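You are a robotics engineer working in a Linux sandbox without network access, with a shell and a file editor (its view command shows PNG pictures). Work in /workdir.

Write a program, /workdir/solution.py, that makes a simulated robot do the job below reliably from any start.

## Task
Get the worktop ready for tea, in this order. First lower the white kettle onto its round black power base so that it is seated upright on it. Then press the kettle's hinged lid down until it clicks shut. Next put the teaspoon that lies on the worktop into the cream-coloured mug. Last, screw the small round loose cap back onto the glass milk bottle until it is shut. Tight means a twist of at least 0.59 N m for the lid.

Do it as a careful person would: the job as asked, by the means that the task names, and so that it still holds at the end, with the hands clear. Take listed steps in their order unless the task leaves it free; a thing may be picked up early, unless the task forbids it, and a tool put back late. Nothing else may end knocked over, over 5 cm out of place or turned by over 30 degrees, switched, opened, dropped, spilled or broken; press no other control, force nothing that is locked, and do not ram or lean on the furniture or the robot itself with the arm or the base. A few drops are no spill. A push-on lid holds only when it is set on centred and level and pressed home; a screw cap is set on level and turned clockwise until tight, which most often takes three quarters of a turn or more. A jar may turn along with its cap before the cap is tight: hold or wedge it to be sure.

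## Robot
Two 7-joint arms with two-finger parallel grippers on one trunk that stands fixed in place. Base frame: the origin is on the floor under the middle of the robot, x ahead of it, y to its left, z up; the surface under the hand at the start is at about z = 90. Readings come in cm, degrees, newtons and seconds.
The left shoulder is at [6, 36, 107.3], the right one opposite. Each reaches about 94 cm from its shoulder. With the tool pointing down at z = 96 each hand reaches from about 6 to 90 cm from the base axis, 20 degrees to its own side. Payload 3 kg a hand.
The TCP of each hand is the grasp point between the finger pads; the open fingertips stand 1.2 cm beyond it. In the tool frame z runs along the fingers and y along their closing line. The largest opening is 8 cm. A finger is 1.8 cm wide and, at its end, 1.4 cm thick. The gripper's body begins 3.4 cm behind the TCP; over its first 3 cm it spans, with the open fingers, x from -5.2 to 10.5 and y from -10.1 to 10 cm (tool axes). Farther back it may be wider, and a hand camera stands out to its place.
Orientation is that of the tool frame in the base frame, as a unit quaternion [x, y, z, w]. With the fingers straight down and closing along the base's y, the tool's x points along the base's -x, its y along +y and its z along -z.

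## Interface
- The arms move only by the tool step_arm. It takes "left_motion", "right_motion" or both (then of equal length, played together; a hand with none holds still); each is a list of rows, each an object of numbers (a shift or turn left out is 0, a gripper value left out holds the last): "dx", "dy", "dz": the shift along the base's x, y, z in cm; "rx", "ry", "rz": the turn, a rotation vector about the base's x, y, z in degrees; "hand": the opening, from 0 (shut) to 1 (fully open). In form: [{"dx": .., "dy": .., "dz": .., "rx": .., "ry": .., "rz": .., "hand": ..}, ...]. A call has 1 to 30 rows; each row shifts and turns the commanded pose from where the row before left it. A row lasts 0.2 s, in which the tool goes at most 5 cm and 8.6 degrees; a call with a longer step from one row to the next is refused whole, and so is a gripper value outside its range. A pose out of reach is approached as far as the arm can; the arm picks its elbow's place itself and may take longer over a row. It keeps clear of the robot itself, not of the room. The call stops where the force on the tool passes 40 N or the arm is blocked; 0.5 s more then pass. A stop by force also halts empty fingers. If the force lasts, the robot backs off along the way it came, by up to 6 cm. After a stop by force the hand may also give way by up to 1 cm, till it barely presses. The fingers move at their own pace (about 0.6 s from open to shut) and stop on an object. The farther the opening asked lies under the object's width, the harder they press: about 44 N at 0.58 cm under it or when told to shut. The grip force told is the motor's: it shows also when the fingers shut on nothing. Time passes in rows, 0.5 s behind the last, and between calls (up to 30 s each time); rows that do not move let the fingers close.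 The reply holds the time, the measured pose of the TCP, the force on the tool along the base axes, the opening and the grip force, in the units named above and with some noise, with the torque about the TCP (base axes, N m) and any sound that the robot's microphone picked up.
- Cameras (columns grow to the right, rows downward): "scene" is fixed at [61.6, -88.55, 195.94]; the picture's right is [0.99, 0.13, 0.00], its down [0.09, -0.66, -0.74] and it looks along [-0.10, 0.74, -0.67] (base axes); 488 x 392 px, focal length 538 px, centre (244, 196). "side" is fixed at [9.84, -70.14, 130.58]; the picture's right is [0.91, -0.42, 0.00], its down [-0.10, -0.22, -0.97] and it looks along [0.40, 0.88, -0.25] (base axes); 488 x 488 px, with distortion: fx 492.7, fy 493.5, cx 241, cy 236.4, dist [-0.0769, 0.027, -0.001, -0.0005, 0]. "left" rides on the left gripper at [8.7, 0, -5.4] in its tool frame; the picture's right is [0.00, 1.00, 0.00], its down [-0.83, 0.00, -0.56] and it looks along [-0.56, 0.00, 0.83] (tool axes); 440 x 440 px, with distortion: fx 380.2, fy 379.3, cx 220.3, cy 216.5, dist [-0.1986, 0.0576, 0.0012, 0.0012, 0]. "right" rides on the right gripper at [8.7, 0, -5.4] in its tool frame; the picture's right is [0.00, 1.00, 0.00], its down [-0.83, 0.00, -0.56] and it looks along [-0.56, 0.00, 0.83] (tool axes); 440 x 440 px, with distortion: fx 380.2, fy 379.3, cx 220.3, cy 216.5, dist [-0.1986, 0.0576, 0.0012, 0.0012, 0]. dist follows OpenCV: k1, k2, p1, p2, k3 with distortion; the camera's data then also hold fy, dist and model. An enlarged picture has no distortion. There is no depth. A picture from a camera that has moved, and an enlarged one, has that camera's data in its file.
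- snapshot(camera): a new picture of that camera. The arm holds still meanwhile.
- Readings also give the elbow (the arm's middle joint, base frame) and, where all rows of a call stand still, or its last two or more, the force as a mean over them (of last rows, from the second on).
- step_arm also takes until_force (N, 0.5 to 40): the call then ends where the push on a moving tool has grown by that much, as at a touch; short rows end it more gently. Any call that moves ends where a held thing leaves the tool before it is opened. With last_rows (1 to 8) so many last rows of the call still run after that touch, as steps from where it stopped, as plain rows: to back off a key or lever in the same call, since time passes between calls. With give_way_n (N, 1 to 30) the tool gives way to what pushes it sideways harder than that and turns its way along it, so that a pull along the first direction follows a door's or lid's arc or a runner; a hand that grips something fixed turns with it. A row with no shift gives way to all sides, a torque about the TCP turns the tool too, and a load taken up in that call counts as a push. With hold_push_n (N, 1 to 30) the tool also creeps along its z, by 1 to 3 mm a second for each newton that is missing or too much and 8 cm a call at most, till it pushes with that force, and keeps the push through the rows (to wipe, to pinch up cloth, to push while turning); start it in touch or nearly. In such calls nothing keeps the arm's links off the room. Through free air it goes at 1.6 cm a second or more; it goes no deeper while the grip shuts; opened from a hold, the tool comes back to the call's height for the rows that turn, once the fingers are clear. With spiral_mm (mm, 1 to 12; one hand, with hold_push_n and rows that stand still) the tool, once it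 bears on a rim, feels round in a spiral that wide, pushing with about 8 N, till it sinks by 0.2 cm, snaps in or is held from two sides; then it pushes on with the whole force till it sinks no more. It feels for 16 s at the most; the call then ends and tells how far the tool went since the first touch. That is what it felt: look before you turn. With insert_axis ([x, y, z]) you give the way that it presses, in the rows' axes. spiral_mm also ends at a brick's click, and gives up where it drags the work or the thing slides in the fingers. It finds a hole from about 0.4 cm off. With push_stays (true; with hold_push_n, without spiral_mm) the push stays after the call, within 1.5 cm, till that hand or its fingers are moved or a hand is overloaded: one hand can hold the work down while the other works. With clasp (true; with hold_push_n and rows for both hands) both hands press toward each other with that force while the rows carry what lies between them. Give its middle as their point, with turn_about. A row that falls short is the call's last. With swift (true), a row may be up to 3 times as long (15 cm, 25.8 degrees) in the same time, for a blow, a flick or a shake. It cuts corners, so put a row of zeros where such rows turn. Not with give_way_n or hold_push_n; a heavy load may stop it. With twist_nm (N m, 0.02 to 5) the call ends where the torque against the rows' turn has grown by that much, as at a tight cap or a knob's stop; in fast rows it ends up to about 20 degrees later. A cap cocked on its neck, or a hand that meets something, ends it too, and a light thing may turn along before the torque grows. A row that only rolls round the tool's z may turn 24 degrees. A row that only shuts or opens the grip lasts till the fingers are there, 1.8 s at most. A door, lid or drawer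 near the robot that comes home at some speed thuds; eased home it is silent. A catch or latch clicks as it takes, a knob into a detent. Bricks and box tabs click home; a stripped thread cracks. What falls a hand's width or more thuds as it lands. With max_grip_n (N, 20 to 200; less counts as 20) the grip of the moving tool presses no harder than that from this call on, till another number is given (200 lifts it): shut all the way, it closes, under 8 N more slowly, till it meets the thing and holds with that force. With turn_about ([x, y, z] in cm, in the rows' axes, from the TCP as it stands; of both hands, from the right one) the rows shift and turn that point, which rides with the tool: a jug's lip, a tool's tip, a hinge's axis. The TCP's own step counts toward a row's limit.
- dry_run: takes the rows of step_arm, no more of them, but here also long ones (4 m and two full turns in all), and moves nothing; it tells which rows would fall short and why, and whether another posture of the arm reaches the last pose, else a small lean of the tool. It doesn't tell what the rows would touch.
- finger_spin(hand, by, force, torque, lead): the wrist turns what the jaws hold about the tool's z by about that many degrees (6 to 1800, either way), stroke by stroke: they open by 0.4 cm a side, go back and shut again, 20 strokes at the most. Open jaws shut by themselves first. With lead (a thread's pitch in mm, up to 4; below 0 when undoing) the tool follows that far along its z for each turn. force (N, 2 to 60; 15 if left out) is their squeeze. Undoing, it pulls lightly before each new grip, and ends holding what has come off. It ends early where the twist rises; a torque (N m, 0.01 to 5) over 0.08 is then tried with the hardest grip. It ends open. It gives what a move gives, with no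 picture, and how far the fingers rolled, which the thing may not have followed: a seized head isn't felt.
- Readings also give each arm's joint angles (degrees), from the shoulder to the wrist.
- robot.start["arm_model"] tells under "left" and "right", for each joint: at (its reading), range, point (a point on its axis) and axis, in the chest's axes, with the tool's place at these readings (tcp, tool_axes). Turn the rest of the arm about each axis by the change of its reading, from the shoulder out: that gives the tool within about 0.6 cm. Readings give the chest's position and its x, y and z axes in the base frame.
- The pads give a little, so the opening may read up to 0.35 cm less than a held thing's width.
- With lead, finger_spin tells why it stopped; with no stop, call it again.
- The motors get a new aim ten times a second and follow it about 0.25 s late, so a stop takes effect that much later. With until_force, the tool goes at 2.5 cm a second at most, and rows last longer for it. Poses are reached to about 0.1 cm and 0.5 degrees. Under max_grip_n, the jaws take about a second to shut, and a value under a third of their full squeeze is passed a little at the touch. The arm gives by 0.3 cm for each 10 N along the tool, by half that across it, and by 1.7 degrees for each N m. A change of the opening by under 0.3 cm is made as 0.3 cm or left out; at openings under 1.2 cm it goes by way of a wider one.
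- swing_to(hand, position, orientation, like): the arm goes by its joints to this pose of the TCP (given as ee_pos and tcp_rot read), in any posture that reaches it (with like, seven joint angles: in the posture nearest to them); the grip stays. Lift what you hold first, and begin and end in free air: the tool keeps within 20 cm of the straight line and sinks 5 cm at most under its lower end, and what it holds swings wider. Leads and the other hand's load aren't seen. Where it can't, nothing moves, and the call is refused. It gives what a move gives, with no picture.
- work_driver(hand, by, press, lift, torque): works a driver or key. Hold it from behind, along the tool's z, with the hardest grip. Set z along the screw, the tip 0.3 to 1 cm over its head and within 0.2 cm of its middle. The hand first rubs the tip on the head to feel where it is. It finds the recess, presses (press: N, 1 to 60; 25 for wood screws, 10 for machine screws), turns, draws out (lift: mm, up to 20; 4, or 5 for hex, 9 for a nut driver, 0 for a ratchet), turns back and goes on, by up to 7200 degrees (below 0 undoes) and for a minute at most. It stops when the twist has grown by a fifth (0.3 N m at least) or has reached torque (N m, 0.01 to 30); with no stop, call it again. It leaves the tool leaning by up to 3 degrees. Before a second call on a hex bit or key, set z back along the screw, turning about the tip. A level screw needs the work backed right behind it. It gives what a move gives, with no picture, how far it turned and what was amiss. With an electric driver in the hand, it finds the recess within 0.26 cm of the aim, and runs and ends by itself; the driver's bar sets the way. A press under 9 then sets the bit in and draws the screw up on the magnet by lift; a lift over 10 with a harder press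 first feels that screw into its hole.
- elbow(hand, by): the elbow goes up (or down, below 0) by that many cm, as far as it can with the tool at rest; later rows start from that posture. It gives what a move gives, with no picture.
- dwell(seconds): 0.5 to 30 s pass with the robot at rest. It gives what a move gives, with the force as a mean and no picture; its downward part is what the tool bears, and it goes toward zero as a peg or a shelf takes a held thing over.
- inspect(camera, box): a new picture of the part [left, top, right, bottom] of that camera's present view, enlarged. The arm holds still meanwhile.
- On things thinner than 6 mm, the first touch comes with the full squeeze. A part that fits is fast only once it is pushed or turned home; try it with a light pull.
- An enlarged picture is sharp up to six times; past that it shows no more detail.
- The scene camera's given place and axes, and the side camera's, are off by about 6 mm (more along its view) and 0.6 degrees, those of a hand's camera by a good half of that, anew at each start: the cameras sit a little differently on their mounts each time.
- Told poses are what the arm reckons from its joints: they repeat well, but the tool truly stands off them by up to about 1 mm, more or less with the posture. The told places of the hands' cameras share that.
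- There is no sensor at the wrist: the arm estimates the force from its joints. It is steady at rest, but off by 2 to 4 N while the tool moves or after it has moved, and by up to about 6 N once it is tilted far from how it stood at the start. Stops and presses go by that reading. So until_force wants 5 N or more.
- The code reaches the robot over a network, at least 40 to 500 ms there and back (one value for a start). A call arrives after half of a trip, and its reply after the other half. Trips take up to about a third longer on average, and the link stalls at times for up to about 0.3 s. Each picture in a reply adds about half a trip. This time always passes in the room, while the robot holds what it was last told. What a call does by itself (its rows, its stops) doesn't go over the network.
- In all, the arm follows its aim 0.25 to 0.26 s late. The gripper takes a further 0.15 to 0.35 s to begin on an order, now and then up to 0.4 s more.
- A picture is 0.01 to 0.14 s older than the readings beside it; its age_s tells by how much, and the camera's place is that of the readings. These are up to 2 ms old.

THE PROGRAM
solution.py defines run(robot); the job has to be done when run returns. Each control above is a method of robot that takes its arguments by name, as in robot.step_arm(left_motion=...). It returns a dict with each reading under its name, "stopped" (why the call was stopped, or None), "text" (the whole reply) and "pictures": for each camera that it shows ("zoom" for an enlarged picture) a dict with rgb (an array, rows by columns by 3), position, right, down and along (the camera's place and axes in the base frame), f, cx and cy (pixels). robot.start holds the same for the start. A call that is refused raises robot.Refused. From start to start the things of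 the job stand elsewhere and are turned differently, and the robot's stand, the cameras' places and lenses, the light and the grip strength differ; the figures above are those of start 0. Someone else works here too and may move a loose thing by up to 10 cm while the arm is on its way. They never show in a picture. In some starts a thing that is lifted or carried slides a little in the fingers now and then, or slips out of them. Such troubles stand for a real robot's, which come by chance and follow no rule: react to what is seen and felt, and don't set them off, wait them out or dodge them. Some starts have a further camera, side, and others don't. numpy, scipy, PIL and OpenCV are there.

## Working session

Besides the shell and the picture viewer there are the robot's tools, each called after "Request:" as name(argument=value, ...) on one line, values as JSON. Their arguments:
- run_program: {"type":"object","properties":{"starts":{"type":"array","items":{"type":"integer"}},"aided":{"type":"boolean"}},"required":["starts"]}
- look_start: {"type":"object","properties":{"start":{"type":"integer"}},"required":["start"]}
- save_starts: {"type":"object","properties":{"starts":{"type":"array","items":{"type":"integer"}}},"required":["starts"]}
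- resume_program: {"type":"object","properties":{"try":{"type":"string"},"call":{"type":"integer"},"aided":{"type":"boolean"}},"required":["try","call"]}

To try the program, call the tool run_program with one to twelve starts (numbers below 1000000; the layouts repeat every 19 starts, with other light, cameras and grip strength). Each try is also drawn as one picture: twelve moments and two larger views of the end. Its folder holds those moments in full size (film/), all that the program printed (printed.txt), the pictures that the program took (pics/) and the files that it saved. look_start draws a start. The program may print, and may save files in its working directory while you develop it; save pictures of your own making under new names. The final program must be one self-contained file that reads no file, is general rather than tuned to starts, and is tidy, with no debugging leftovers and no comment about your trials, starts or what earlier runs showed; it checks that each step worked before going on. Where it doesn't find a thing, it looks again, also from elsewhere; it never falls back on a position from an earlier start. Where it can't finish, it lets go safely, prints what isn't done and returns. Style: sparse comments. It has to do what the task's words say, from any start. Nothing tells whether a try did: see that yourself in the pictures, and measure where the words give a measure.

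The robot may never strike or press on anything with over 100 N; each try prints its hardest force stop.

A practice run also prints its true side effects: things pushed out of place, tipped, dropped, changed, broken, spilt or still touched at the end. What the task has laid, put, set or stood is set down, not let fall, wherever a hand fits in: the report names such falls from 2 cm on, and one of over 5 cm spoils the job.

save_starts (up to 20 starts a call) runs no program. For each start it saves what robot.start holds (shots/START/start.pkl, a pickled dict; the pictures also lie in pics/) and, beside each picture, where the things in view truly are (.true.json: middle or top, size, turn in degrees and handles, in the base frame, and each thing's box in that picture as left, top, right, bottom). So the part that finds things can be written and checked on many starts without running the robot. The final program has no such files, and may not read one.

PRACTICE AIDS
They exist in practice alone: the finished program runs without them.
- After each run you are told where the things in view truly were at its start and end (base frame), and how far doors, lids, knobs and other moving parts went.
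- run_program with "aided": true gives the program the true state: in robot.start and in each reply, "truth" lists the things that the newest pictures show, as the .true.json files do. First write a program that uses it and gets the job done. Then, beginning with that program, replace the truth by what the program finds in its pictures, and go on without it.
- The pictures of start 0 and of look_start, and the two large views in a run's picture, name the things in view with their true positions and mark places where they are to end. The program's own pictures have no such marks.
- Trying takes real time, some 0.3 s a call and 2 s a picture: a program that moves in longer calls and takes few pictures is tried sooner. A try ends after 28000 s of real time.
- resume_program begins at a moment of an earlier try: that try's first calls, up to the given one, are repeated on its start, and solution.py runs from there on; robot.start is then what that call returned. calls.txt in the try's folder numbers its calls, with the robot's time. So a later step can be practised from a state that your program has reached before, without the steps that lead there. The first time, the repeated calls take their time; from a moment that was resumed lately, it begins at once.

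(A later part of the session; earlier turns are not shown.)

```bash
cd /workdir && sed -n 1475,1760p solution.py
```

```text
# ---------------------------------------------------------------- the job

SEAT, CAP_REST, CAP_HOLD, TIGHT = 1.7, 18.4, 1.35, 0.59
SPOON_OPENING, SPOON_WIDTHS = 3.0, (0.08, 1.4)
CAP_OPENING, CAP_WIDTHS = 5.6, (4.0, 4.6)
MUG_ROOM = Solid(cylinders=[*KINDS["mug"].solid.cylinders, (0, 0, 4.8, 0, 6)], balls=KINDS["mug"].solid.balls)
CAPPING_ROOM = Solid(cylinders=[*KINDS["bottle"].solid.cylinders,
                                (0, 0, 5, 18.5, 23), (0, 0, 12, 22.5, 34), (0, 0, 8, 34, 60)])
Capping = namedtuple("Capping", "holder grasp plan move score")


class Upturned(Trouble):
    """The cap lies on its back."""


def spoon_grips(along, lean, skew=0, roll=180):
    """Tool poses in the spoon's frame, with the fingertips just over the worktop."""
    height = 0.1 + 1.2 * np.cos(np.radians(lean)) + 0.9 * np.abs(np.sin(np.radians(lean)))
    return tool_pose(xyz(along, 0, height), skew, lean, roll)


class Tea(Porter):
    """The steps of the job; each may be begun anew after trouble."""
    cord_is_taut = False
    cap_turned = None  # by how much, once it has been set on the bottle

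    # ------------------------------------------------------------ kettle

    def entries(self, n):
        """Offsets from the base's middle at which the kettle can come down clear of a cord that crosses it."""
        if "cord" not in self.at:
            return np.zeros((n, 3))
        offsets = draw(2.5, 12, (3000, 1)) * heading(draw(0, 360, 3000))
        cord = level(self.kinds["cord"].solid.balls)
        return np.resize(offsets[spacing(offsets, cord).min(1) > 9.3], (n, 3))

    def seatings(self, hand, stands, n=3000):
        """Ways of carrying the kettle onto its base; stands(yaws) gives where it starts for each final yaw."""
        seat, grasp = place(self.at["base"]) + SEAT * UP, by_handle(1500)
        ends = upright(seat, yaw_of(self.room) + 180 + draw(-110, 110, 1500))[:, None]
        tools = (ends @ grasp.poses[:, None])[:, 0]
        plans = self.space(hand, "kettle", opening=grasp.opening).sift(
            chain(backed(tools, 8), (tools, 2)), Task(self.kinds["kettle"].solid, ends))
        if not plans:
            raise Trouble("the kettle's base is out of reach")
        index = RNG.choice([plan.index for plan in plans], n)
        yaws = yaw_of(ends[index, 0])
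        starts = stands(yaws)
        swing, entries = either_way(yaws - yaw_of(starts)), self.entries(n)
        track, merit = self.tracks("kettle", starts, seat, swing, entries), -0.004 * np.abs(swing) - norm(entries)
        return self.carries(hand, "kettle", grasp._replace(poses=grasp.poses[index]), track, merit)

    def turnings(self, hand, n=1500):
        """Ways of turning the kettle on the worktop so that it can then be carried by its handle."""
        kettle = self.at["kettle"]

        def free(poses):
            return (self.room_around("kettle", poses) > 2.5) & (self.inset(poses) > 9)

        def stands(yaws):
            shifts = level(RNG.normal(0, 7, (4, len(yaws), 3)))
            poses = upright(place(kettle) + shifts, yaws + RNG.normal(0, 50, len(yaws)))
            return poses[np.argmax([free(row) for row in poses], 0), np.arange(len(yaws))]

        onward = list(itertools.islice((plan for plan in self.seatings(hand, stands) if free(plan.track[0])), 30))
        if not onward:
            return []
        goals = np.resize([plan.track[0] for plan in onward], (n, 4, 4))
        swing = either_way(yaw_of(goals) - yaw_of(kettle))
        track = self.tracks("kettle", kettle, place(goals), swing)
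        merit = np.resize([plan.score for plan in onward], n) - 0.008 * np.abs(swing)
        return (self.carries(hand, "kettle", by_handle(n), track, merit)
                or self.carries(hand, "kettle", by_rim(n), track, merit))

    def feel_for_seat(self, load, entry, seat):
        """Lowers the kettle onto its base; where it bears early, it makes sure that the rim beside is higher still."""
        rig, hand = self.rig, load.hand

        def probe(pose):
            rig.move(hand, np.array([lifted(load.pose(), 1.2), lifted(pose, 2.0)]) @ load.held, 0.5, ease=1)
            return self.set_down(hand, "kettle", pose @ load.held)

        height = self.set_down(hand, "kettle", entry @ load.held)
        if "cord" in self.at:
            sweep = np.array([entry, shifted(seat, 0.6 * unit(place(seat) - place(entry)))])
            rig.move(hand, lifted(sweep, height + 0.4) @ load.held, 0.3)
            load.take(lifted(seat, height + 0.4)[None])
            height = self.set_down(hand, "kettle", seat @ load.held)
        if 0.15 < height < ASKEW and not self.cord_is_taut:
            if probe(shifted(seat, 3 * unit(level(rig.arms[hand].shoulder - place(seat))))) < height + 0.18:
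                raise Trouble("the base's recess is not to be felt")
            height = probe(seat)
        if not -0.8 < height < ASKEW + 0.6 * self.cord_is_taut:
            raise Trouble("the kettle does not meet its base")
        rig.move(hand, lifted(rig.pose(hand), -0.15))

    def locate_base(self):
        """Finds the base anew. A cord over one side is noted, to be swept off; one right across it has no slack."""
        self.locate("base")
        cord = level(cord_over(self.sights["base"][-1], self.at["base"], self.room) - place(self.at["base"]))
        ends = max(itertools.combinations(cord, 2), key=lambda pair: norm(pair[0] - pair[1]), default=None)
        self.cord_is_taut = len(cord) > 20 and bool(norm(np.mean(ends, 0)) < 2.8)
        if len(cord) > 2 and not self.cord_is_taut:
            solid = Solid(balls=[(x, y, z, 0.6) for x, y, _ in cord for z in (3, 4.7)])
            self.kinds["cord"] = Kind(solid, outline=None, keys=(), marks=(), turns=False)
            self.note("cord", frame(place(self.at["base"])))

    def locate_kettle(self):
        if self.rig.clicks:
            self.kinds["kettle"] = kettle_kind(0)
        self.locate("kettle")

    def seat_kettle(self):
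        self.at.pop("cord", None)
        self.survey()
        self.locate_kettle()
        if "base" not in self.stowed:
            self.locate_base()
        hand = self.hands_for(place(self.at["base"]))[0]
        plans = self.seatings(hand, lambda _: self.at["kettle"])
        if not plans:
            self.carry(hand, "kettle", self.turnings(hand))
            self.locate_kettle()
            plans = self.seatings(hand, lambda _: self.at["kettle"])
        self.carry(hand, "kettle", plans, self.feel_for_seat)
        self.at.pop("cord", None)
        self.stowed |= {"kettle", "base"}
        self.locate_kettle()
        if norm(level(place(self.at["kettle"]) - place(self.at["base"]))) > (3 if self.cord_is_taut else 1.5):
            raise Trouble("the kettle is not seated on its base")

    # ------------------------------------------------------------ lid

    def finger_ways(self, hand, tips, spread, lid_angle, merit=0.0):
        """Paths that take the shut fingers' tips through rows of points in the kettle's frame; with their plans."""
        n = len(tips)
        axes = tool_pose((0, 0, 0), 180 + draw(-spread, spread, n), draw(15, 78, n), draw(0, 360, n))[:, None, :3, :3]
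        paths = self.at["kettle"] @ backed(frame(tips, axes), 1.0)
        task = Task(kettle_kind(lid_angle).solid, self.at["kettle"])
        return paths, self.space(hand, "kettle", opening=0).sift(paths, task, merit, 1200, thrift=0.02)

    def lid_pushes(self, hand):
        return self.finger_ways(hand, np.tile(polyline([(13, 0, 28.6), (4, 0, 28.6)], 3), (800, 1, 1)), 100, 55)

    def lid_presses(self, hand, n=1500):
        """Presses on the knob or, where that is out of reach, on the lid beside it."""
        spots = xyz(draw(-3, 2.5, n), RNG.choice([-3.6, 3.6], n), 20.4)
        spots[::3] = apply(lid_frame(0), KNOB)
        return self.finger_ways(hand, spots[:, None] + xyz(0, 0, [5, 2.5, 0]), 180, 0, spots[:, 2] - 0.3 * spots[:, 0])

    def shut_lid(self):
        rig, hand, shut = self.rig, self.hands_for(place(self.at["kettle"]))[0], kettle_kind(0)
        rig.grip(hand, 0)
        if self.kinds["kettle"] is KINDS["kettle"]:
            paths, plans = self.lid_pushes(hand)
            path = paths[self.reach(hand, plans).index]
            rig.glide(hand, path, 0.5, until_force=7)
            rig.move(hand, path[0])
            if marked([self.look_at("kettle", 24)], shut.marks, self.at["kettle"], self.room) < 0.5:
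                raise Trouble("the kettle's lid is still up")
            self.kinds["kettle"] = shut
        paths, plans = self.lid_presses(hand)
        path = paths[self.reach(hand, plans).index]
        pressed = rig.glide(hand, lifted(path[-1], -1), 0.3, until_force=7 if rig.clicks else 20)
        rig.move(hand, path[0])
        if not pressed:
            raise Trouble("the kettle's lid is not to be felt")

    # ------------------------------------------------------------ spoon

    def spoon_picks(self, hand, spoons, grips, merit=0.0):
        paths = chain(lifted(spoons @ grips, 11), (spoons @ grips, 3))
        task = Task(KINDS["spoon"].solid, spoons[..., None, :, :])
        return self.space(hand, "spoon", opening=SPOON_OPENING).sift(paths, task, merit)

    def spoon_drops(self, hand, held, posture=None, n=200):
        """Paths that stand the spoon in the mug, bowl first, and then leave it; with their plans."""
        azimuth = draw(0, 360, n)
        tips = frame(place(self.at["mug"]) + 1.2 * heading(azimuth) + 0.6 * UP,
                     turn(UP, azimuth) @ turn(LEFT, draw(70, 82, n)))
        tools = tips @ frame(-SPOON_TIP) @ held
        paths = chain(lifted(tools, 12), (tools, 4), (lifted(backed(tools, 4), 5), 2))
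        space = self.space(hand, "spoon", "mug", opening=SPOON_OPENING, posture=posture)
        return paths, space.sift(paths, Task(MUG_ROOM, self.at["mug"]), thrift=0.015)

    def plan_spoon(self, n=600):
        """The hand, its grasp and its plans for picking the spoon up so that it can go into the mug."""
        along, lean = draw(-5, -3, n), draw(0, 45, n)
        grasp = Grasp(spoon_grips(along, lean), SPOON_OPENING, SPOON_WIDTHS)
        merit, options = -0.03 * np.abs(lean - 25) - 0.4 * np.abs(along + 3.6), []
        self.park(*HANDS)
        for hand in HANDS:
            for pick in self.spoon_picks(hand, self.at["spoon"], grasp.poses, merit)[:40:4]:
                drops = self.spoon_drops(hand, grasp.poses[pick.index], pick.posture)[1]
                options += [(pick.score + drop.score, hand, pick) for drop in drops[:1]]
        options.sort(key=lambda option: -option[0])
        return options and (options[0][1], grasp, [pick for _, hand, pick in options if hand == options[0][1]])

    def free_spoon(self, n=3000):
        """Lays a hemmed-in spoon where it can be gripped well."""
        spots, along, skew = self.open_spots("spoon"), draw(-6, 2, n), draw(-45, 45, n)
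        plans = [plan for hand in HANDS for plan in self.spoon_picks(hand, spots, spoon_grips(-3.6, 25))[:30]]
        grasp = Grasp(spoon_grips(along, draw(-55, 55, n), skew, RNG.choice([0, 180], n)), SPOON_OPENING, SPOON_WIDTHS)
        self.shift("spoon", grasp, -0.04 * np.abs(skew) - 0.1 * np.abs(along), spots[[plan.index for plan in plans]])

    def see_spoon(self, hand, held):
        """The tool's pose in the frame of the spoon that it holds, or None if the spoon's bowl does not show."""
        rig = self.rig
        held, score = spoon_in_hand(rig.snapshot(hand), rig.pose(hand), held, rig.opening(hand) < 0.35)
        return held if score > 0.17 else None

    def aim_spoon(self, hand, grasp, held):
        """Brings the spoon over the mug; gives the path that takes it in, and how it sits in the fingers."""
        for _ in range(4):
            paths, plans = self.spoon_drops(hand, held)
            path = paths[self.bring(hand, "spoon", held, plans).index]
            self.check_hold(hand, "spoon", grasp)
            planned, held = apply(path[4] @ inv(held), SPOON_TIP), self.see_spoon(hand, held)
            if held is None:
                break
            miss = planned - apply(path[4] @ inv(held), SPOON_TIP)
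            if norm(miss) < 0.9:
                return shifted(path, miss), held
        raise Trouble("the spoon does not sit well in the fingers")

    def insert_spoon(self):
        rig = self.rig
        self.locate("spoon")
        choice = self.plan_spoon()
        if not choice:
            self.free_spoon()
            choice = self.plan_spoon()
        if not choice:
            raise Trouble("there is no way to get the spoon into the mug")
        hand, grasp, picks = choice
        with self.holding(hand, "spoon", grasp, picks) as held:
            path, held = self.aim_spoon(hand, grasp, held)
            rig.move(hand, np.array([path[0], lifted(path[4], 1.5)]), 1.0, until_force=6)
            if self.see_spoon(hand, held) is not None:
                raise Trouble("the spoon's bowl still shows, so it is not in the mug")
            if self.set_down(hand, "spoon", path[4]) < -0.9:
                raise Trouble("the mug's bottom is not to be felt")
            rig.grip(hand, SPOON_OPENING)
            rig.move(hand, path[5:], 1.0, ease=2)

    def put_spoon(self):
        self.at.pop("spoon", None)
        self.survey()
        self.locate("mug")
        if "spoon" in self.at:
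            self.kinds["mug"] = KINDS["mug"]
            self.insert_spoon()
        self.kinds["mug"] = mug_kind(True)
        signs = (spoon_in_mug(self.look_at("mug", distance), self.at["mug"]) - 0.2 for distance in (24, 20, 28))
        if not any(total > 0.18 for total in itertools.accumulate(signs)):
            raise Trouble("the spoon is not in the mug")
        self.stowed.add("spoon")

    # ------------------------------------------------------------ bottle

    def body_grips(self, hand, stands, merit):
        """Tool poses at which a hand holds the bottle's body at each of the stands, with their plans."""
        n = len(stands)
        tools = backed(tool_pose(place(lifted(stands, draw(5, 7.5, n))), draw(0, 360, n), draw(82, 91, n), 180), 0.6)
        space, task = self.space(hand, "bottle", opening=8), Task(CAPPING_ROOM, stands[:, None])
        return tools, space.sift(chain(backed(tools, 9), (tools, 3)), task, merit, 1500)

    def cap_picks(self, hand, stand, **setting):
        grasp = Grasp(tool_pose(CAP_HOLD * UP, np.arange(0, 360, 10.0)), 6.5, CAP_WIDTHS)
        tools = self.at["cap"] @ grasp.poses
        bottle = (stand, KINDS["bottle"].solid)
        space = self.space(hand, "cap", "bottle", opening=grasp.opening, extra=[bottle], **setting)
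        return grasp, space.sift(chain(lifted(tools, 10), (tools, 3)), self.task("cap"), thrift=0.015)

    def twists(self, hand, stand, need=0.25, **setting):
        """Sweeps by which a hand can turn the cap clockwise after it has come down on the bottle, with their plans."""
        sweeps, rolls = (grid.ravel() for grid in np.meshgrid([310, 260, 160], np.arange(0, 360, 10.0)))
        heights = CAP_REST + CAP_HOLD + np.r_[5, 2.5, np.zeros(17)]
        turned = np.outer(sweeps, np.r_[0, 0, np.linspace(0, 1, 17)])
        paths = tool_pose(place(stand) + heights[:, None] * UP, rolls[:, None] - turned)
        space = self.space(hand, "bottle", "cap", opening=CAP_OPENING, **setting)
        return sweeps, space.sift(paths, merit=0.01 * sweeps, need=need, thrift=0.01)

    def bottle_moves(self, goal, leeway=0.0, n=500):
```

```bash
cd /workdir && sed -n 1760,1980p solution.py
```

```text
    def bottle_moves(self, goal, leeway=0.0, n=500):
        """The hand and its plans for carrying the bottle to a point, or within some leeway of it."""
        misses = draw(0, leeway, n)
        goals = goal + misses[:, None] * heading(draw(0, 360, n))
        for hand in self.hands_for((place(self.at["bottle"]) + goal) / 2):
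            track = self.tracks("bottle", self.at["bottle"], goals, np.zeros(n))
            plans = self.carries(hand, "bottle", by_neck(n), track, -misses)
            if plans:
                break
        return hand, plans

    def cappings(self, n=1200):
        """Ways to cap the bottle: the hand that holds it, its grasp and plan, and how the bottle gets there."""
        bottle = self.at["bottle"]
        stands = upright(apply(self.room, xyz(draw(6 - DEPTH, -44, n), draw(-100, -20, n), 0)), yaw_of(bottle))
        stands = np.concatenate([stands[self.room_around("bottle", stands) > 3], np.tile(bottle, (80, 1, 1))])
        if "cap" in self.at:
            stands = stands[norm(place(stands) - place(self.at["cap"])) > 13]
        way, options = norm(place(stands) - place(bottle)), []
        for holder in HANDS:
            tools, plans = self.body_grips(holder, stands, 3.0 * (way < 0.1) - 0.03 * way)
            best = {plan.index: plan for plan in plans[::-1]}
            options += [(holder, plan, tools[plan.index]) for plan in best.values()]
        for holder, plan, tool in sorted(options, key=lambda option: -option[1].score)[:60]:
            stand, capper = stands[plan.index], partner(holder)
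            beside = self.rig.arms[holder].solve(tool[None], plan.posture[None])[0][0]
            picks = twists = self.twists(capper, stand, 0.55, beside=beside)[1]
            if twists and "cap" in self.at:
                picks = self.cap_picks(capper, stand, beside=beside, posture=twists[0].posture)[1]
            move = self.bottle_moves(place(stand)) if picks and way[plan.index] > 0.1 else None
            if picks and (not move or move[1]):
                score = plan.score + twists[0].score + picks[0].score + (move[1][0].score if move else 5)
                yield Capping(holder, Grasp(inv(stand) @ tool, 8, (6.5, 7.6)), plan, move, score)

    def screw(self, hand, sweep):
        """Turns the cap in strokes until the wrist feels it tight; tells the greatest twist that it took."""
        rig, twists = self.rig, []

        def strain(readings):
            return max(readings) - min(np.median(twists[:8]), 0.2) if readings else 0.0

        for _ in range(6):
            turned = strained = 0
            while turned < sweep and strained < 40 and strain(twists) < TIGHT + 0.25:
                easy = strain(twists[-3:]) < 0.3
                step = min(15 if easy else 5, sweep - turned)
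                rig.roll(hand, -step, 5 if easy else 2.5, **({"hold_push_n": 6} if easy else {}))
                turned, strained = turned + step, strained + step * (not easy)
                twists.append(rig.twist(hand))
            if self.cap_turned + turned < 160:
                rig.roll(hand, turned, 5)
                raise Trouble("the cap sits cocked on the neck")
            self.cap_turned += turned
            if strain(twists) > TIGHT + 0.15:
                break
            rig.grip(hand, CAP_OPENING)
            rig.roll(hand, turned, 8)
            rig.grip(hand, 0)
        return strain(twists)

    def cap_is_held(self, picture, cap):
        """Whether a picture shows the cap level at its pose in the fingers, or a little lower."""
        return max(likeness([picture], KINDS["cap"], lifted(cap, -sunk), []) for sunk in np.arange(0, 0.9, 0.1)) > 0.18

    def screw_cap_on(self, hand):
        """Picks the cap up, sets it on the bottle and screws it down; tells the twist that it took."""
        rig, plans = self.rig, self.twists(hand, self.at["bottle"])[1]
        if not plans:
            raise Trouble("there is no way to turn the cap")
        grasp, plans = self.cap_picks(hand, self.at["bottle"], posture=plans[0].posture)
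        with self.holding(hand, "cap", grasp, plans) as held:
            picture = rig.snapshot(hand)
            cap = fit([picture], KINDS["cap"], rig.pose(hand) @ inv(held), [])
            if cap_streaks(picture, cap) > 0.105:
                raise Upturned("the cap lies upside down")
            held = inv(cap) @ rig.pose(hand)
            sweeps, plans = self.twists(hand, self.at["bottle"])
            sweep = sweeps[self.bring(hand, "cap", held, plans).index]
            picture, cap = rig.snapshot(hand), rig.pose(hand) @ inv(held)
            if not (self.has_hold(hand, grasp) and self.cap_is_held(picture, cap)):
                raise Trouble("the cap does not sit well in the fingers")
            tool = shifted(rig.pose(hand), place(self.confirm("bottle", picture)) + CAP_REST * UP - place(cap))
            self.cap_turned = 0
            rig.move(hand, np.array([lifted(tool, 4), lifted(tool, 2)]), 1.0, until_force=6)
            height = self.set_down(hand, "cap", tool)
            if not -0.6 < height < 1.0:
                raise Trouble("the cap does not meet the bottle's mouth")
            if height > 0.2:
                rig.grip(hand, 5.0)
                rig.move(hand, tool, 0.3, until_force=6)
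                rig.grip(hand, 0)
            twist = self.screw(hand, sweep)
            rig.grip(hand, CAP_OPENING)
            self.rise(hand)
        return twist

    def tighten_cap(self, hand):
        """Screws down a cap that is already on the bottle; tells the twist that it took."""
        self.rig.grip(hand, CAP_OPENING)
        sweeps, plans = self.twists(hand, self.at["bottle"])
        sweep = sweeps[self.reach(hand, plans).index]
        grasp = Grasp(inv(self.at["bottle"]) @ lifted(self.rig.pose(hand), -5.8), CAP_OPENING, CAP_WIDTHS)
        with self.gripping(hand, "bottle", grasp):
            return self.screw(hand, sweep)

    def takings(self, hand, tool, beside=None):
        """Tool poses at which a hand can take the cap out of the other's fingers, from across; with their plans."""
        tools = tool @ frame((2 * CAP_HOLD - 1.2) * UP, turn(AHEAD, 180) @ turn(UP, [-90, 90]))
        space = self.space(hand, opening=CAP_OPENING, beside=beside)
        return tools, space.sift(chain(backed(tools, 10), (backed(tools, 5), 2)), tries=100, need=1)

    def offers(self, hand, n=1500):
        """Plans for holding the cap out to the other hand, low over the worktop."""
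        spots = apply(self.room, xyz(draw(10 - DEPTH, -35, n), draw(-80, -20, n), draw(14, 34, n)))
        tools = tool_pose(spots, draw(0, 360, n), draw(55, 125, n), draw(0, 360, n))
        plans = self.space(hand).sift(chain(tools, (backed(tools, 8), 2)), merit=-0.1 * spots[:, 2], tries=n, need=2)
        return list(itertools.islice(
            (plan for plan in plans if self.takings(partner(hand), tools[plan.index], plan.posture)[1]), 5))

    def turn_cap_over(self, giver):
        """Passes the cap to the other hand, which lays it down the other way up."""
        rig, taker, spots = self.rig, partner(giver), self.open_spots("cap")
        self.park(*HANDS)
        grasp, picks = self.cap_picks(giver, self.at["bottle"])
        ends = spots @ grasp.poses[0]
        lays = self.space(taker, "cap", opening=grasp.opening).sift(
            chain(lifted(ends, 10), (ends, 3)), Task(KINDS["cap"].solid, spots[:, None]))
        if not lays:
            raise Trouble("there is no place to lay the cap")
        with self.holding(giver, "cap", grasp, picks) as held:
            self.bring(giver, "cap", held, self.offers(giver))
            self.check_hold(giver, "cap", grasp)
            rig.grip(taker, CAP_OPENING)
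            tools, plans = self.takings(taker, rig.pose(giver))
            tool = tools[self.reach(taker, plans).index]
            if not rig.glide(taker, tool, 0.5, until_force=8):
                rig.grip(taker, 0)
            yielder = giver if self.has_hold(taker, grasp) else taker
            rig.grip(yielder, CAP_OPENING)
            rig.glide(yielder, backed(rig.pose(yielder), 8))
            self.check_hold(taker, "cap", grasp)
        self.park(giver)
        lay = self.bring(taker, "cap", grasp.poses[0], lays)
        rig.glide(taker, lifted(ends[lay.index], 1), until_force=8)
        self.set_down(taker, "cap", ends[lay.index])
        rig.grip(taker, grasp.opening)
        self.rise(taker)
        self.note("cap", spots[lay.index])

    def free_cap(self, n=3000):
        lean = draw(0, 45, n)
        grips = tool_pose(place(spoon_grips(0, lean)), draw(0, 360, n), lean, RNG.choice([0, 180], n))
        self.shift("cap", Grasp(grips, CAP_OPENING, CAP_WIDTHS), -0.02 * lean, self.open_spots("cap"))

    def cap_bottle(self):
        rig = self.rig
        self.survey()
        if "cap" in self.at or self.cap_turned is None:
            self.cap_turned = None
            self.locate("cap")
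        self.locate("bottle")
        self.park(*HANDS)
        cappings = list(itertools.islice(self.cappings(), 8))
        if not cappings:
            if "cap" in self.at:
                self.free_cap()
            raise Trouble("there is no place where the bottle can be capped")
        holder, grasp, plan, move, _ = max(cappings, key=lambda capping: capping.score)
        if move:
            self.carry(move[0], "bottle", move[1])
            self.park(partner(holder))
        rig.grip(holder, grasp.opening)
        self.reach(holder, [plan])
        try:
            with self.gripping(holder, "bottle", grasp):
                twist = (self.screw_cap_on if "cap" in self.at else self.tighten_cap)(partner(holder))
        except Upturned:
            self.turn_cap_over(partner(holder))
            raise
        self.kinds["bottle"] = bottle_kind(True)
        self.stowed.add("cap")
        if twist < TIGHT + 0.05:
            raise Trouble("the cap is not tight")

    def return_bottle(self):
        """Puts the bottle back where it was taken from, if it had to be moved."""
        if "bottle" in self.origins:
            self.survey()
            self.locate("bottle")
            home = place(self.origins["bottle"])
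            if norm(place(self.at["bottle"]) - home) > 3:
                self.park(*HANDS)
                hand, plans = self.bottle_moves(home, 2.5)
                self.carry(hand, "bottle", plans)
                self.locate("bottle")
            if norm(place(self.at["bottle"]) - home) > 3.5:
                raise Trouble("the bottle is not back in its place")

    def stand_clear(self):
        self.park(*HANDS)


def achieved(step, attempts=10):
    for _ in range(attempts):
        try:
            step()
            return True
        except Trouble as trouble:
            print(f"{step.__name__}: {trouble}")
    return False


def run(robot):
    tea = Tea(Rig(robot))
    job = {"seat the kettle on its base": tea.seat_kettle, "shut the kettle's lid": tea.shut_lid,
           "put the teaspoon into the mug": tea.put_spoon, "screw the cap onto the bottle": tea.cap_bottle}
    tidying = {"put the bottle back": tea.return_bottle, "take the hands clear": tea.stand_clear}
    undone = list(itertools.dropwhile(lambda words: achieved(job[words]), job))
    undone += [words for words, step in tidying.items() if not achieved(step)]
    undone += ["get the cord out from under the kettle"] * tea.cord_is_taut
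    print("Not done: " + "; ".join(undone) if undone else "All done.")
```

Request:
run_program(starts=[2044,2045,2046,2047,2048,2049,2050,2051,2052,2053,2054,2055], aided=false)

```text
start 2044: the program ran to its end; ended at 647 s after 363 calls; force stops 0; side effects: none; picture: runs/057_start2044/film.png
truly, at the start (base frame, cm): kettle middle [52.1, 36.8, 99.8], turned 112.0 degrees; kettle base top [98.2, 47.1, 91.7], turned -145.0 degrees; kettle lid middle [51.2, 38.8, 115.6], turned to 81.8 degrees (shut 0.0, open 82.0); teaspoon middle [50.1, -10.4, 90.7], turned -97.0 degrees; mug middle [62.1, 10.0, 94.7], turned -74.0 degrees; glass milk bottle middle [82.2, -8.8, 99.4], turned -117.0 degrees
truly, at the end (base frame, cm): kettle middle [98.1, 44.1, 101.4], turned -90.0 degrees; kettle base top [98.2, 47.1, 91.7], turned -145.0 degrees; kettle lid middle [98.1, 46.9, 111.5], turned to -0.0 degrees (shut 0.0, open 82.0); teaspoon middle [62.6, 13.6, 97.0], turned -120.0 degrees; mug middle [62.1, 10.1, 94.7], turned -73.0 degrees; glass milk bottle middle [83.3, -9.6, 99.4], turned -119.0 degrees
truly, parts that move: kettle lid turns from 0 (shut) to 82 (open) degrees: 81.8 at the start, -0 to 82 on the way, -0 at the end; dial turns from 0 (shut) to 355 (open) degrees: 0 at the start, 0 to 0 on the way, 0 at the end; kettle switch turns from 0 (shut) to 14 (open) degrees: 0 at the start, 0 to 0 on the way, 0 at the end; kitchen scale tare button slides from 0 (shut) to 2 (open) mm: -0 at the start, -0 to -0 on the way, -0 at the end; top drawer slides from 0 (shut) to 475 (open) mm: 0 at the start, 0 to 0 on the way, 0 at the end; second drawer slides from 0 (shut) to 475 (open) mm: 0 at the start, 0 to 0 on the way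, 0 at the end; third drawer slides from 0 (shut) to 475 (open) mm: 0 at the start, 0 to 0 on the way, 0 at the end; left crockery cupboard door turns from 0 (shut) to 108 (open) degrees: 0 at the start, 0 to 0 on the way, 0 at the end
All done.

start 2045: the program ran to its end; ended at 801 s after 401 calls; force stops 0; side effects: none; picture: runs/057_start2045/film.png
truly, at the start (base frame, cm): kettle middle [56.4, 31.7, 99.8], turned 76.0 degrees; kettle base top [95.8, 41.3, 91.7], turned -33.0 degrees; kettle lid middle [56.9, 33.9, 115.6], turned to 81.8 degrees (shut 0.0, open 82.0); teaspoon middle [55.2, -5.8, 90.7], turned -173.0 degrees; mug middle [70.1, 5.6, 94.7], turned 175.0 degrees; glass milk bottle middle [78.9, -4.8, 99.4], turned 162.0 degrees; crockery cupboard light button middle [88.4, 2.0, 140.6], slid to -0.0 (shut 0.0, open 0.2)
truly, at the end (base frame, cm): kettle middle [94.8, 38.4, 101.4], turned -109.0 degrees; kettle base top [95.8, 41.3, 91.7], turned -33.0 degrees; kettle lid middle [95.8, 41.0, 111.5], turned to -0.0 degrees (shut 0.0, open 82.0); teaspoon middle [74.4, 4.3, 97.2], turned 149.0 degrees; mug middle [70.5, 5.5, 94.7], turned 177.0 degrees; glass milk bottle middle [79.0, -5.5, 99.4], turned 149.0 degrees
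truly, parts that move: kettle lid turns from 0 (shut) to 82 (open) degrees: 81.8 at the start, -0 to 82 on the way, -0 at the end; crockery cupboard light button slides from 0 (shut) to 2 (open) mm: -0 at the start, -0 to -0 on the way, -0 at the end; kettle switch turns from 0 (shut) to 14 (open) degrees: 0 at the start, 0 to 0 on the way, 0 at the end; dial turns from 0 (shut) to 355 (open) degrees: 0 at the start, 0 to 0 on the way, 0 at the end; kitchen scale tare button slides from 0 (shut) to 2 (open) mm: -0 at the start, -0 to -0 on the way, -0 at the end; left crockery cupboard door turns from 0 (shut) to 108 (open) degrees: 0 at the start, 0 to 0 on the way, 0 at the end; top drawer slides from 0 (shut) to 475 (open) mm: 0 at the start, 0 to 0 on the way, 0 at the end
return_bottle: the bottle slid in the fingers
return_bottle: the bottle is no longer where it was
All done.

start 2046: the program ran to its end; ended at 1008 s after 548 calls; force stops 0; side effects: none; picture: runs/057_start2046/film.png
truly, at the start (base frame, cm): kettle middle [52.4, 41.2, 99.8], turned -62.0 degrees; kettle base top [92.6, 44.6, 91.7], turned 120.0 degrees; kettle lid middle [53.4, 39.3, 115.6], turned to 81.8 degrees (shut 0.0, open 82.0); teaspoon middle [48.8, -25.5, 90.7], turned 142.0 degrees; mug middle [59.3, 8.7, 94.7], turned -114.0 degrees; glass milk bottle middle [82.8, 0.5, 99.4], turned -81.0 degrees; kettle switch middle [44.9, 34.6, 92.2], turned to 0.0 degrees (shut 0.0, open 14.0)
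truly, at the end (base frame, cm): kettle middle [92.7, 41.6, 101.4], turned -90.0 degrees; kettle base top [92.4, 44.4, 91.7], turned 121.0 degrees; kettle lid middle [92.8, 44.4, 111.5], turned to -0.0 degrees (shut 0.0, open 82.0); teaspoon middle [62.2, 10.8, 97.1], turned -169.0 degrees; mug middle [59.3, 8.7, 94.7], turned -114.0 degrees; glass milk bottle middle [82.9, 0.8, 99.4], turned -78.0 degrees
truly, parts that move: kettle lid turns from 0 (shut) to 82 (open) degrees: 81.8 at the start, -0 to 82 on the way, -0 at the end; kettle switch turns from 0 (shut) to 14 (open) degrees: 0 at the start, 0 to 0 on the way, 0 at the end; dial turns from 0 (shut) to 355 (open) degrees: 0 at the start, 0 to 0 on the way, 0 at the end; kitchen scale tare button slides from 0 (shut) to 2 (open) mm: -0 at the start, -0 to -0 on the way, -0 at the end; left crockery cupboard door turns from 0 (shut) to 108 (open) degrees: 0 at the start, 0 to 0 on the way, 0 at the end; top drawer slides from 0 (shut) to 475 (open) mm: 0 at the start, 0 to 0 on the way, 0 at the end; second drawer slides from 0 (shut) to 475 (open) mm: 0 at the start, 0 to 0 on the way, 0 at the end; third drawer slides from 0 (shut) to 475 (open) mm: 0 at the start, 0 to 0 on the way, 0 at the end
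put_spoon: the right hand did not get where it should: stopped in row 4 (right hand): the force on the tool changed by as much as was asked; the commanded pose now lies on the row's line, as far along as the tool got
cap_bottle: the bottle slid in the fingers
cap_bottle: the bottle slid in the fingers
return_bottle: the bottle slid in the fingers
return_bottle: the bottle slid in the fingers
All done.

start 2047: the program ran to its end; ended at 729 s after 381 calls; force stops 0; side effects: none; picture: runs/057_start2047/film.png
truly, at the start (base frame, cm): kettle middle [46.7, 49.4, 99.8], turned 69.0 degrees; kettle base top [93.8, 44.9, 91.7], turned -11.0 degrees; kettle lid middle [47.4, 51.5, 115.6], turned to 81.8 degrees (shut 0.0, open 82.0); teaspoon middle [57.6, -2.3, 90.7], turned -153.0 degrees; mug middle [54.2, 8.1, 94.7], turned -178.0 degrees; glass milk bottle middle [74.1, 0.6, 99.4], turned 130.0 degrees
truly, at the end (base frame, cm): kettle middle [94.1, 42.1, 101.4], turned -82.0 degrees; kettle base top [93.8, 44.9, 91.7], turned -11.0 degrees; kettle lid middle [93.7, 44.9, 111.5], turned to -0.0 degrees (shut 0.0, open 82.0); teaspoon middle [56.0, 9.3, 96.5], turned -106.0 degrees; mug middle [54.2, 8.1, 94.7], turned -178.0 degrees; glass milk bottle middle [74.8, 0.6, 99.4], turned 130.0 degrees
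truly, parts that move: kettle lid turns from 0 (shut) to 82 (open) degrees: 81.8 at the start, -0 to 82 on the way, -0 at the end; kettle switch turns from 0 (shut) to 14 (open) degrees: 0 at the start, 0 to 0 on the way, 0 at the end; dial turns from 0 (shut) to 355 (open) degrees: 0 at the start, 0 to 0 on the way, 0 at the end; kitchen scale tare button slides from 0 (shut) to 2 (open) mm: -0 at the start, -0 to -0 on the way, -0 at the end; top drawer slides from 0 (shut) to 475 (open) mm: 0 at the start, 0 to 0 on the way, 0 at the end
All done.

start 2048: the program ran to its end; ended at 660 s after 349 calls; force stops 0; side effects: milk bottle/cap on the floor; picture: runs/057_start2048/film.png
truly, at the start (base frame, cm): kettle middle [13.9, 70.7, 99.8], turned 20.0 degrees; kettle base top [47.0, 103.3, 91.7], turned -161.0 degrees; kettle lid middle [15.9, 71.5, 115.6], turned to 81.8 degrees (shut 0.0, open 82.0); teaspoon middle [45.0, 33.6, 90.7], turned -143.0 degrees; mug middle [38.4, 48.0, 94.7], turned -147.0 degrees; glass milk bottle middle [63.1, 50.4, 99.4], turned -143.0 degrees
truly, at the end (base frame, cm): kettle middle [49.3, 101.0, 101.4], turned -47.0 degrees; kettle base top [47.0, 103.3, 91.7], turned -161.0 degrees; kettle lid middle [47.4, 103.1, 111.5], turned to -0.0 degrees (shut 0.0, open 82.0); teaspoon middle [40.8, 47.0, 97.1], turned 112.0 degrees; mug middle [38.4, 48.0, 94.7], turned -147.0 degrees; glass milk bottle middle [62.9, 50.1, 99.4], turned -148.0 degrees
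truly, parts that move: kettle lid turns from 0 (shut) to 82 (open) degrees: 81.8 at the start, -0 to 81.8 on the way, -0 at the end; kettle switch turns from 0 (shut) to 14 (open) degrees: 0 at the start, 0 to 0 on the way, 0 at the end; dial turns from 0 (shut) to 355 (open) degrees: 0 at the start, 0 to 0 on the way, 0 at the end; kitchen scale tare button slides from 0 (shut) to 2 (open) mm: -0 at the start, -0 to -0 on the way, -0 at the end; top drawer slides from 0 (shut) to 475 (open) mm: 0 at the start, 0 to 0 on the way, 0 at the end; second drawer slides from 0 (shut) to 475 (open) mm: 0 at the start, 0 to 0 on the way, 0 at the end; left crockery cupboard door turns from 0 (shut) to 108 (open) degrees: 0 at the start, 0 to 0 on the way, 0 at the end; dishwasher power button slides from 0 (shut) to 2 (open) mm: -0 at the start, -0 to -0 on the way, -0 at the end
cap_bottle: the left arm left its way: None
All done.

start 2049: the program ran to its end; ended at 556 s after 305 calls; force stops 0; side effects: none; picture: runs/057_start2049/film.png
truly, at the start (base frame, cm): kettle middle [44.4, 37.1, 99.8], turned 43.0 degrees; kettle base top [83.7, 36.5, 91.7], turned 176.0 degrees; kettle lid middle [45.9, 38.7, 115.6], turned to 81.8 degrees (shut 0.0, open 82.0); teaspoon middle [42.4, -10.1, 90.7], turned 4.0 degrees; mug middle [39.8, 4.0, 94.7], turned -152.0 degrees; glass milk bottle middle [65.9, -9.5, 99.4], turned -168.0 degrees; lid middle [50.0, -17.0, 90.6], turned -90.0 degrees
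truly, at the end (base frame, cm): kettle middle [84.1, 33.8, 101.4], turned -82.0 degrees; kettle base top [83.7, 36.5, 91.7], turned 176.0 degrees; kettle lid middle [83.8, 36.6, 111.5], turned to -0.0 degrees (shut 0.0, open 82.0); teaspoon middle [40.8, 2.9, 96.9], turned 68.0 degrees; mug middle [39.8, 3.8, 94.7], turned -151.0 degrees; glass milk bottle middle [65.9, -9.5, 99.4], turned -167.0 degrees
truly, parts that move: kettle lid turns from 0 (shut) to 82 (open) degrees: 81.8 at the start, -0 to 82 on the way, -0 at the end; kettle switch turns from 0 (shut) to 14 (open) degrees: 0 at the start, 0 to 0 on the way, 0 at the end; dial turns from 0 (shut) to 355 (open) degrees: 0 at the start, 0 to 0 on the way, 0 at the end; kitchen scale tare button slides from 0 (shut) to 2 (open) mm: -0 at the start, -0 to -0 on the way, -0 at the end; left crockery cupboard door turns from 0 (shut) to 108 (open) degrees: 0 at the start, 0 to 0 on the way, 0 at the end; top drawer slides from 0 (shut) to 475 (open) mm: 0 at the start, 0 to 0 on the way, 0 at the end
All done.

start 2050: the program ran to its end; ended at 826 s after 407 calls; force stops 0; side effects: none; picture: runs/057_start2050/film.png
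truly, at the start (base frame, cm): kettle middle [43.4, 36.3, 99.8], turned -4.0 degrees; kettle base top [94.5, 41.4, 91.7], turned 133.0 degrees; kettle lid middle [45.6, 36.2, 115.6], turned to 81.8 degrees (shut 0.0, open 82.0); teaspoon middle [44.8, -7.4, 90.7], turned 48.0 degrees; mug middle [46.3, 6.6, 94.7], turned 77.0 degrees; glass milk bottle middle [69.9, -4.6, 99.4], turned -118.0 degrees; dial middle [64.0, 48.0, 94.8], turned to 0.0 degrees (shut 0.0, open 355.0); kettle switch middle [45.2, 26.5, 92.2], turned to 0.0 degrees (shut 0.0, open 14.0)
truly, at the end (base frame, cm): kettle middle [94.5, 38.7, 101.4], turned -95.0 degrees; kettle base top [94.5, 41.4, 91.7], turned 133.0 degrees; kettle lid middle [94.8, 41.4, 111.5], turned to -0.0 degrees (shut 0.0, open 82.0); teaspoon middle [44.3, 3.5, 97.1], turned 45.0 degrees; mug middle [46.3, 6.6, 94.7], turned 77.0 degrees; glass milk bottle middle [69.6, -4.6, 99.4], turned -119.0 degrees
truly, parts that move: kettle lid turns from 0 (shut) to 82 (open) degrees: 81.8 at the start, -0 to 82 on the way, -0 at the end; dial turns from 0 (shut) to 355 (open) degrees: 0 at the start, 0 to 0 on the way, 0 at the end; kettle switch turns from 0 (shut) to 14 (open) degrees: 0 at the start, 0 to 0 on the way, 0 at the end; kitchen scale tare button slides from 0 (shut) to 2 (open) mm: -0 at the start, -0 to -0 on the way, -0 at the end; right crockery cupboard door turns from 0 (shut) to 108 (open) degrees: 0 at the start, 0 to 0 on the way, 0 at the end; top drawer slides from 0 (shut) to 475 (open) mm: 0 at the start, 0 to 0 on the way, 0 at the end; second drawer slides from 0 (shut) to 475 (open) mm: 0 at the start, 0 to 0 on the way, 0 at the end; left crockery cupboard door turns from 0 (shut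) to 108 (open) degrees: 0 at the start, 0 to 0 on the way, 0 at the end
cap_bottle: the bottle slid in the fingers
cap_bottle: the bottle slid in the fingers
All done.

start 2051: the program ran to its end; ended at 1068 s after 567 calls; force stops 0; side effects: none; picture: runs/057_start2051/film.png
truly, at the start (base frame, cm): kettle middle [49.7, 35.3, 99.8], turned -90.0 degrees; kettle base top [95.4, 52.1, 91.7], turned 37.0 degrees; kettle lid middle [49.8, 33.2, 115.6], turned to 81.8 degrees (shut 0.0, open 82.0); teaspoon middle [72.3, 2.1, 90.7], turned 45.0 degrees; mug middle [64.9, 36.1, 94.7], turned 97.0 degrees; glass milk bottle middle [45.1, 8.0, 99.4], turned 86.0 degrees
truly, at the end (base frame, cm): kettle middle [49.7, 35.3, 99.8], turned -90.0 degrees; kettle base top [95.4, 52.1, 91.7], turned 37.0 degrees; kettle lid middle [49.8, 33.2, 115.6], turned to 81.8 degrees (shut 0.0, open 82.0); teaspoon middle [72.3, 2.1, 90.7], turned 45.0 degrees; mug middle [64.9, 36.1, 94.7], turned 97.0 degrees; glass milk bottle middle [45.1, 8.0, 99.4], turned 86.0 degrees
truly, parts that move: kettle lid turns from 0 (shut) to 82 (open) degrees: 81.8 at the start, 81.8 to 81.8 on the way, 81.8 at the end; kitchen scale tare button slides from 0 (shut) to 2 (open) mm: -0 at the start, -0 to -0 on the way, -0 at the end; dial turns from 0 (shut) to 355 (open) degrees: 0 at the start, 0 to 0 on the way, 0 at the end; kettle switch turns from 0 (shut) to 14 (open) degrees: 0 at the start, 0 to 0 on the way, 0 at the end; left crockery cupboard door turns from 0 (shut) to 108 (open) degrees: 0 at the start, 0 to 0 on the way, 0 at the end
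seat_kettle: the kettle is not to be found
seat_kettle: the kettle is not to be found
seat_kettle: the kettle is not to be found
seat_kettle: the kettle is not to be found
seat_kettle: the left arm left its way: stopped (left hand): the arm was blocked (forearm on something outside); the commanded pose is now the measured one
seat_kettle: the kettle is not to be found
seat_kettle: the kettle is not to be found
seat_kettle: the kettle is not to be found
seat_kettle: the kettle is not to be found
seat_kettle: the kettle is not to be found
Not done: seat the kettle on its base; shut the kettle's lid; put the teaspoon into the mug; screw the cap onto the bottle

start 2052: the program ran to its end; ended at 629 s after 322 calls; force stops 0; side effects: none; picture: runs/057_start2052/film.png
truly, at the start (base frame, cm): kettle middle [48.3, 34.6, 99.8], turned 114.0 degrees; kettle base top [85.2, 36.8, 91.7], turned 149.0 degrees; kettle lid middle [47.4, 36.5, 115.6], turned to 81.8 degrees (shut 0.0, open 82.0); teaspoon middle [44.7, -17.2, 90.7], turned -94.0 degrees; mug middle [41.9, 8.4, 94.7], turned -83.0 degrees; glass milk bottle middle [71.6, 1.5, 99.4], turned 88.0 degrees
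truly, at the end (base frame, cm): kettle middle [85.3, 33.9, 101.4], turned -88.0 degrees; kettle base top [85.2, 36.8, 91.7], turned 149.0 degrees; kettle lid middle [85.2, 36.7, 111.5], turned to -0.0 degrees (shut 0.0, open 82.0); teaspoon middle [40.6, 11.8, 96.9], turned -55.0 degrees; mug middle [41.9, 8.4, 94.7], turned -83.0 degrees; glass milk bottle middle [71.1, 1.5, 99.4], turned 86.0 degrees
truly, parts that move: kettle lid turns from 0 (shut) to 82 (open) degrees: 81.8 at the start, -0 to 82 on the way, -0 at the end; dial turns from 0 (shut) to 355 (open) degrees: 0 at the start, 0 to 0 on the way, 0 at the end; kettle switch turns from 0 (shut) to 14 (open) degrees: 0 at the start, 0 to 0 on the way, 0 at the end; kitchen scale tare button slides from 0 (shut) to 2 (open) mm: -0 at the start, -0 to -0 on the way, -0 at the end; left crockery cupboard door turns from 0 (shut) to 108 (open) degrees: 0 at the start, 0 to 0 on the way, 0 at the end; top drawer slides from 0 (shut) to 475 (open) mm: 0 at the start, 0 to 0 on the way, 0 at the end; second drawer slides from 0 (shut) to 475 (open) mm: 0 at the start, 0 to 0 on the way, 0 at the end; crockery cupboard light button slides from 0 (shut) to 2 (open) mm: -0 at the start, -0 to -0 on the way, -0 at the end
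All done.

start 2053: the program ran to its end; ended at 815 s after 364 calls; force stops 0; side effects: none; picture: runs/057_start2053/film.png
truly, at the start (base frame, cm): kettle middle [52.7, 31.8, 99.8], turned 100.0 degrees; kettle base top [97.9, 49.1, 91.7], turned -25.0 degrees; kettle lid middle [52.3, 33.9, 115.6], turned to 81.8 degrees (shut 0.0, open 82.0); teaspoon middle [47.6, -24.5, 90.7], turned 154.0 degrees; mug middle [62.2, 1.0, 94.7], turned -101.0 degrees; glass milk bottle middle [75.0, -2.8, 99.4], turned -171.0 degrees
truly, at the end (base frame, cm): kettle middle [97.8, 46.1, 101.4], turned -92.0 degrees; kettle base top [97.9, 49.1, 91.7], turned -25.0 degrees; kettle lid middle [98.0, 48.9, 111.5], turned to -0.0 degrees (shut 0.0, open 82.0); teaspoon middle [64.4, 3.6, 97.0], turned -159.0 degrees; mug middle [62.2, 1.0, 94.7], turned -100.0 degrees; glass milk bottle middle [75.0, -2.9, 99.4], turned -175.0 degrees
truly, parts that move: kettle lid turns from 0 (shut) to 82 (open) degrees: 81.8 at the start, -0 to 82 on the way, -0 at the end; kettle switch turns from 0 (shut) to 14 (open) degrees: 0 at the start, 0 to 0 on the way, 0 at the end; dial turns from 0 (shut) to 355 (open) degrees: 0 at the start, 0 to 0 on the way, 0 at the end; kitchen scale tare button slides from 0 (shut) to 2 (open) mm: -0 at the start, -0 to -0 on the way, -0 at the end; top drawer slides from 0 (shut) to 475 (open) mm: 0 at the start, 0 to 0 on the way, 0 at the end; second drawer slides from 0 (shut) to 475 (open) mm: 0 at the start, 0 to 0 on the way, 0 at the end; third drawer slides from 0 (shut) to 475 (open) mm: 0 at the start, 0 to 0 on the way, 0 at the end; right crockery cupboard door turns from 0 (shut) to 108 (open) degrees: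 0 at the start, 0 to 0 on the way, 0 at the end
All done.

start 2054: the program ran to its end; ended at 951 s after 457 calls; force stops 0; side effects: none; picture: runs/057_start2054/film.png
truly, at the start (base frame, cm): kettle middle [42.5, 33.0, 99.8], turned 3.0 degrees; kettle base top [92.0, 57.0, 91.7], turned -136.0 degrees; kettle lid middle [44.7, 33.1, 115.6], turned to 81.8 degrees (shut 0.0, open 82.0); teaspoon middle [42.9, 2.0, 90.7], turned -35.0 degrees; mug middle [37.7, 16.4, 94.7], turned -118.0 degrees; glass milk bottle middle [65.6, 6.2, 99.4], turned 92.0 degrees
truly, at the end (base frame, cm): kettle middle [92.1, 53.9, 101.4], turned -81.0 degrees; kettle base top [92.0, 57.0, 91.7], turned -136.0 degrees; kettle lid middle [91.8, 56.7, 111.5], turned to -0.0 degrees (shut 0.0, open 82.0); teaspoon middle [37.4, 19.6, 97.0], turned -50.0 degrees; mug middle [37.7, 16.4, 94.7], turned -118.0 degrees; glass milk bottle middle [65.6, 6.3, 99.4], turned 92.0 degrees; lid middle [65.6, 6.3, 108.6], turned 103.0 degrees
truly, parts that move: kettle lid turns from 0 (shut) to 82 (open) degrees: 81.8 at the start, -0 to 82 on the way, -0 at the end; kettle switch turns from 0 (shut) to 14 (open) degrees: 0 at the start, 0 to 0 on the way, 0 at the end; kitchen scale tare button slides from 0 (shut) to 2 (open) mm: -0 at the start, -0 to -0 on the way, -0 at the end; left crockery cupboard door turns from 0 (shut) to 108 (open) degrees: 0 at the start, 0 to 0 on the way, 0 at the end; dial turns from 0 (shut) to 355 (open) degrees: 0 at the start, 0 to 0 on the way, 0 at the end; top drawer slides from 0 (shut) to 475 (open) mm: 0 at the start, 0 to 0 on the way, 0 at the end; second drawer slides from 0 (shut) to 475 (open) mm: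 0 at the start, 0 to 0 on the way, 0 at the end; dishwasher program dial turns from 0 (shut) to 240 (open) degrees: 0 at the start, 0 to 0 on the way, 0 at the end
cap_bottle: the bottle slid in the fingers
return_bottle: the bottle slid in the fingers
All done.

start 2055: the program ran to its end; ended at 949 s after 451 calls; force stops 0; side effects: none; picture: runs/057_start2055/film.png
truly, at the start (base frame, cm): kettle middle [51.8, 33.4, 99.8], turned 82.0 degrees; kettle base top [90.4, 42.6, 91.7], turned 175.0 degrees; kettle lid middle [52.0, 35.6, 115.6], turned to 81.8 degrees (shut 0.0, open 82.0); teaspoon middle [42.0, 3.8, 90.7], turned -53.0 degrees; mug middle [56.0, 10.2, 94.7], turned -90.0 degrees; glass milk bottle middle [73.2, -1.2, 99.4], turned -54.0 degrees
truly, at the end (base frame, cm): kettle middle [89.9, 39.6, 101.4], turned -100.0 degrees; kettle base top [90.4, 42.6, 91.7], turned 175.0 degrees; kettle lid middle [90.4, 42.3, 111.5], turned to -0.0 degrees (shut 0.0, open 82.0); teaspoon middle [55.4, 14.0, 97.0], turned -73.0 degrees; mug middle [56.0, 10.2, 94.7], turned -90.0 degrees; glass milk bottle middle [73.4, -0.8, 99.4], turned -55.0 degrees
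truly, parts that move: kettle lid turns from 0 (shut) to 82 (open) degrees: 81.8 at the start, -0 to 81.9 on the way, -0 at the end; crockery cupboard light button slides from 0 (shut) to 2 (open) mm: -0 at the start, -0 to -0 on the way, -0 at the end; kitchen scale tare button slides from 0 (shut) to 2 (open) mm: -0 at the start, -0 to -0 on the way, -0 at the end; kettle switch turns from 0 (shut) to 14 (open) degrees: 0 at the start, 0 to 0 on the way, 0 at the end; dial turns from 0 (shut) to 355 (open) degrees: 0 at the start, 0 to 0 on the way, 0 at the end; top drawer slides from 0 (shut) to 475 (open) mm: 0 at the start, 0 to 0 on the way, 0 at the end
seat_kettle: the kettle is no longer where it was
return_bottle: the bottle slid in the fingers
return_bottle: the bottle slid in the fingers
All done.
```

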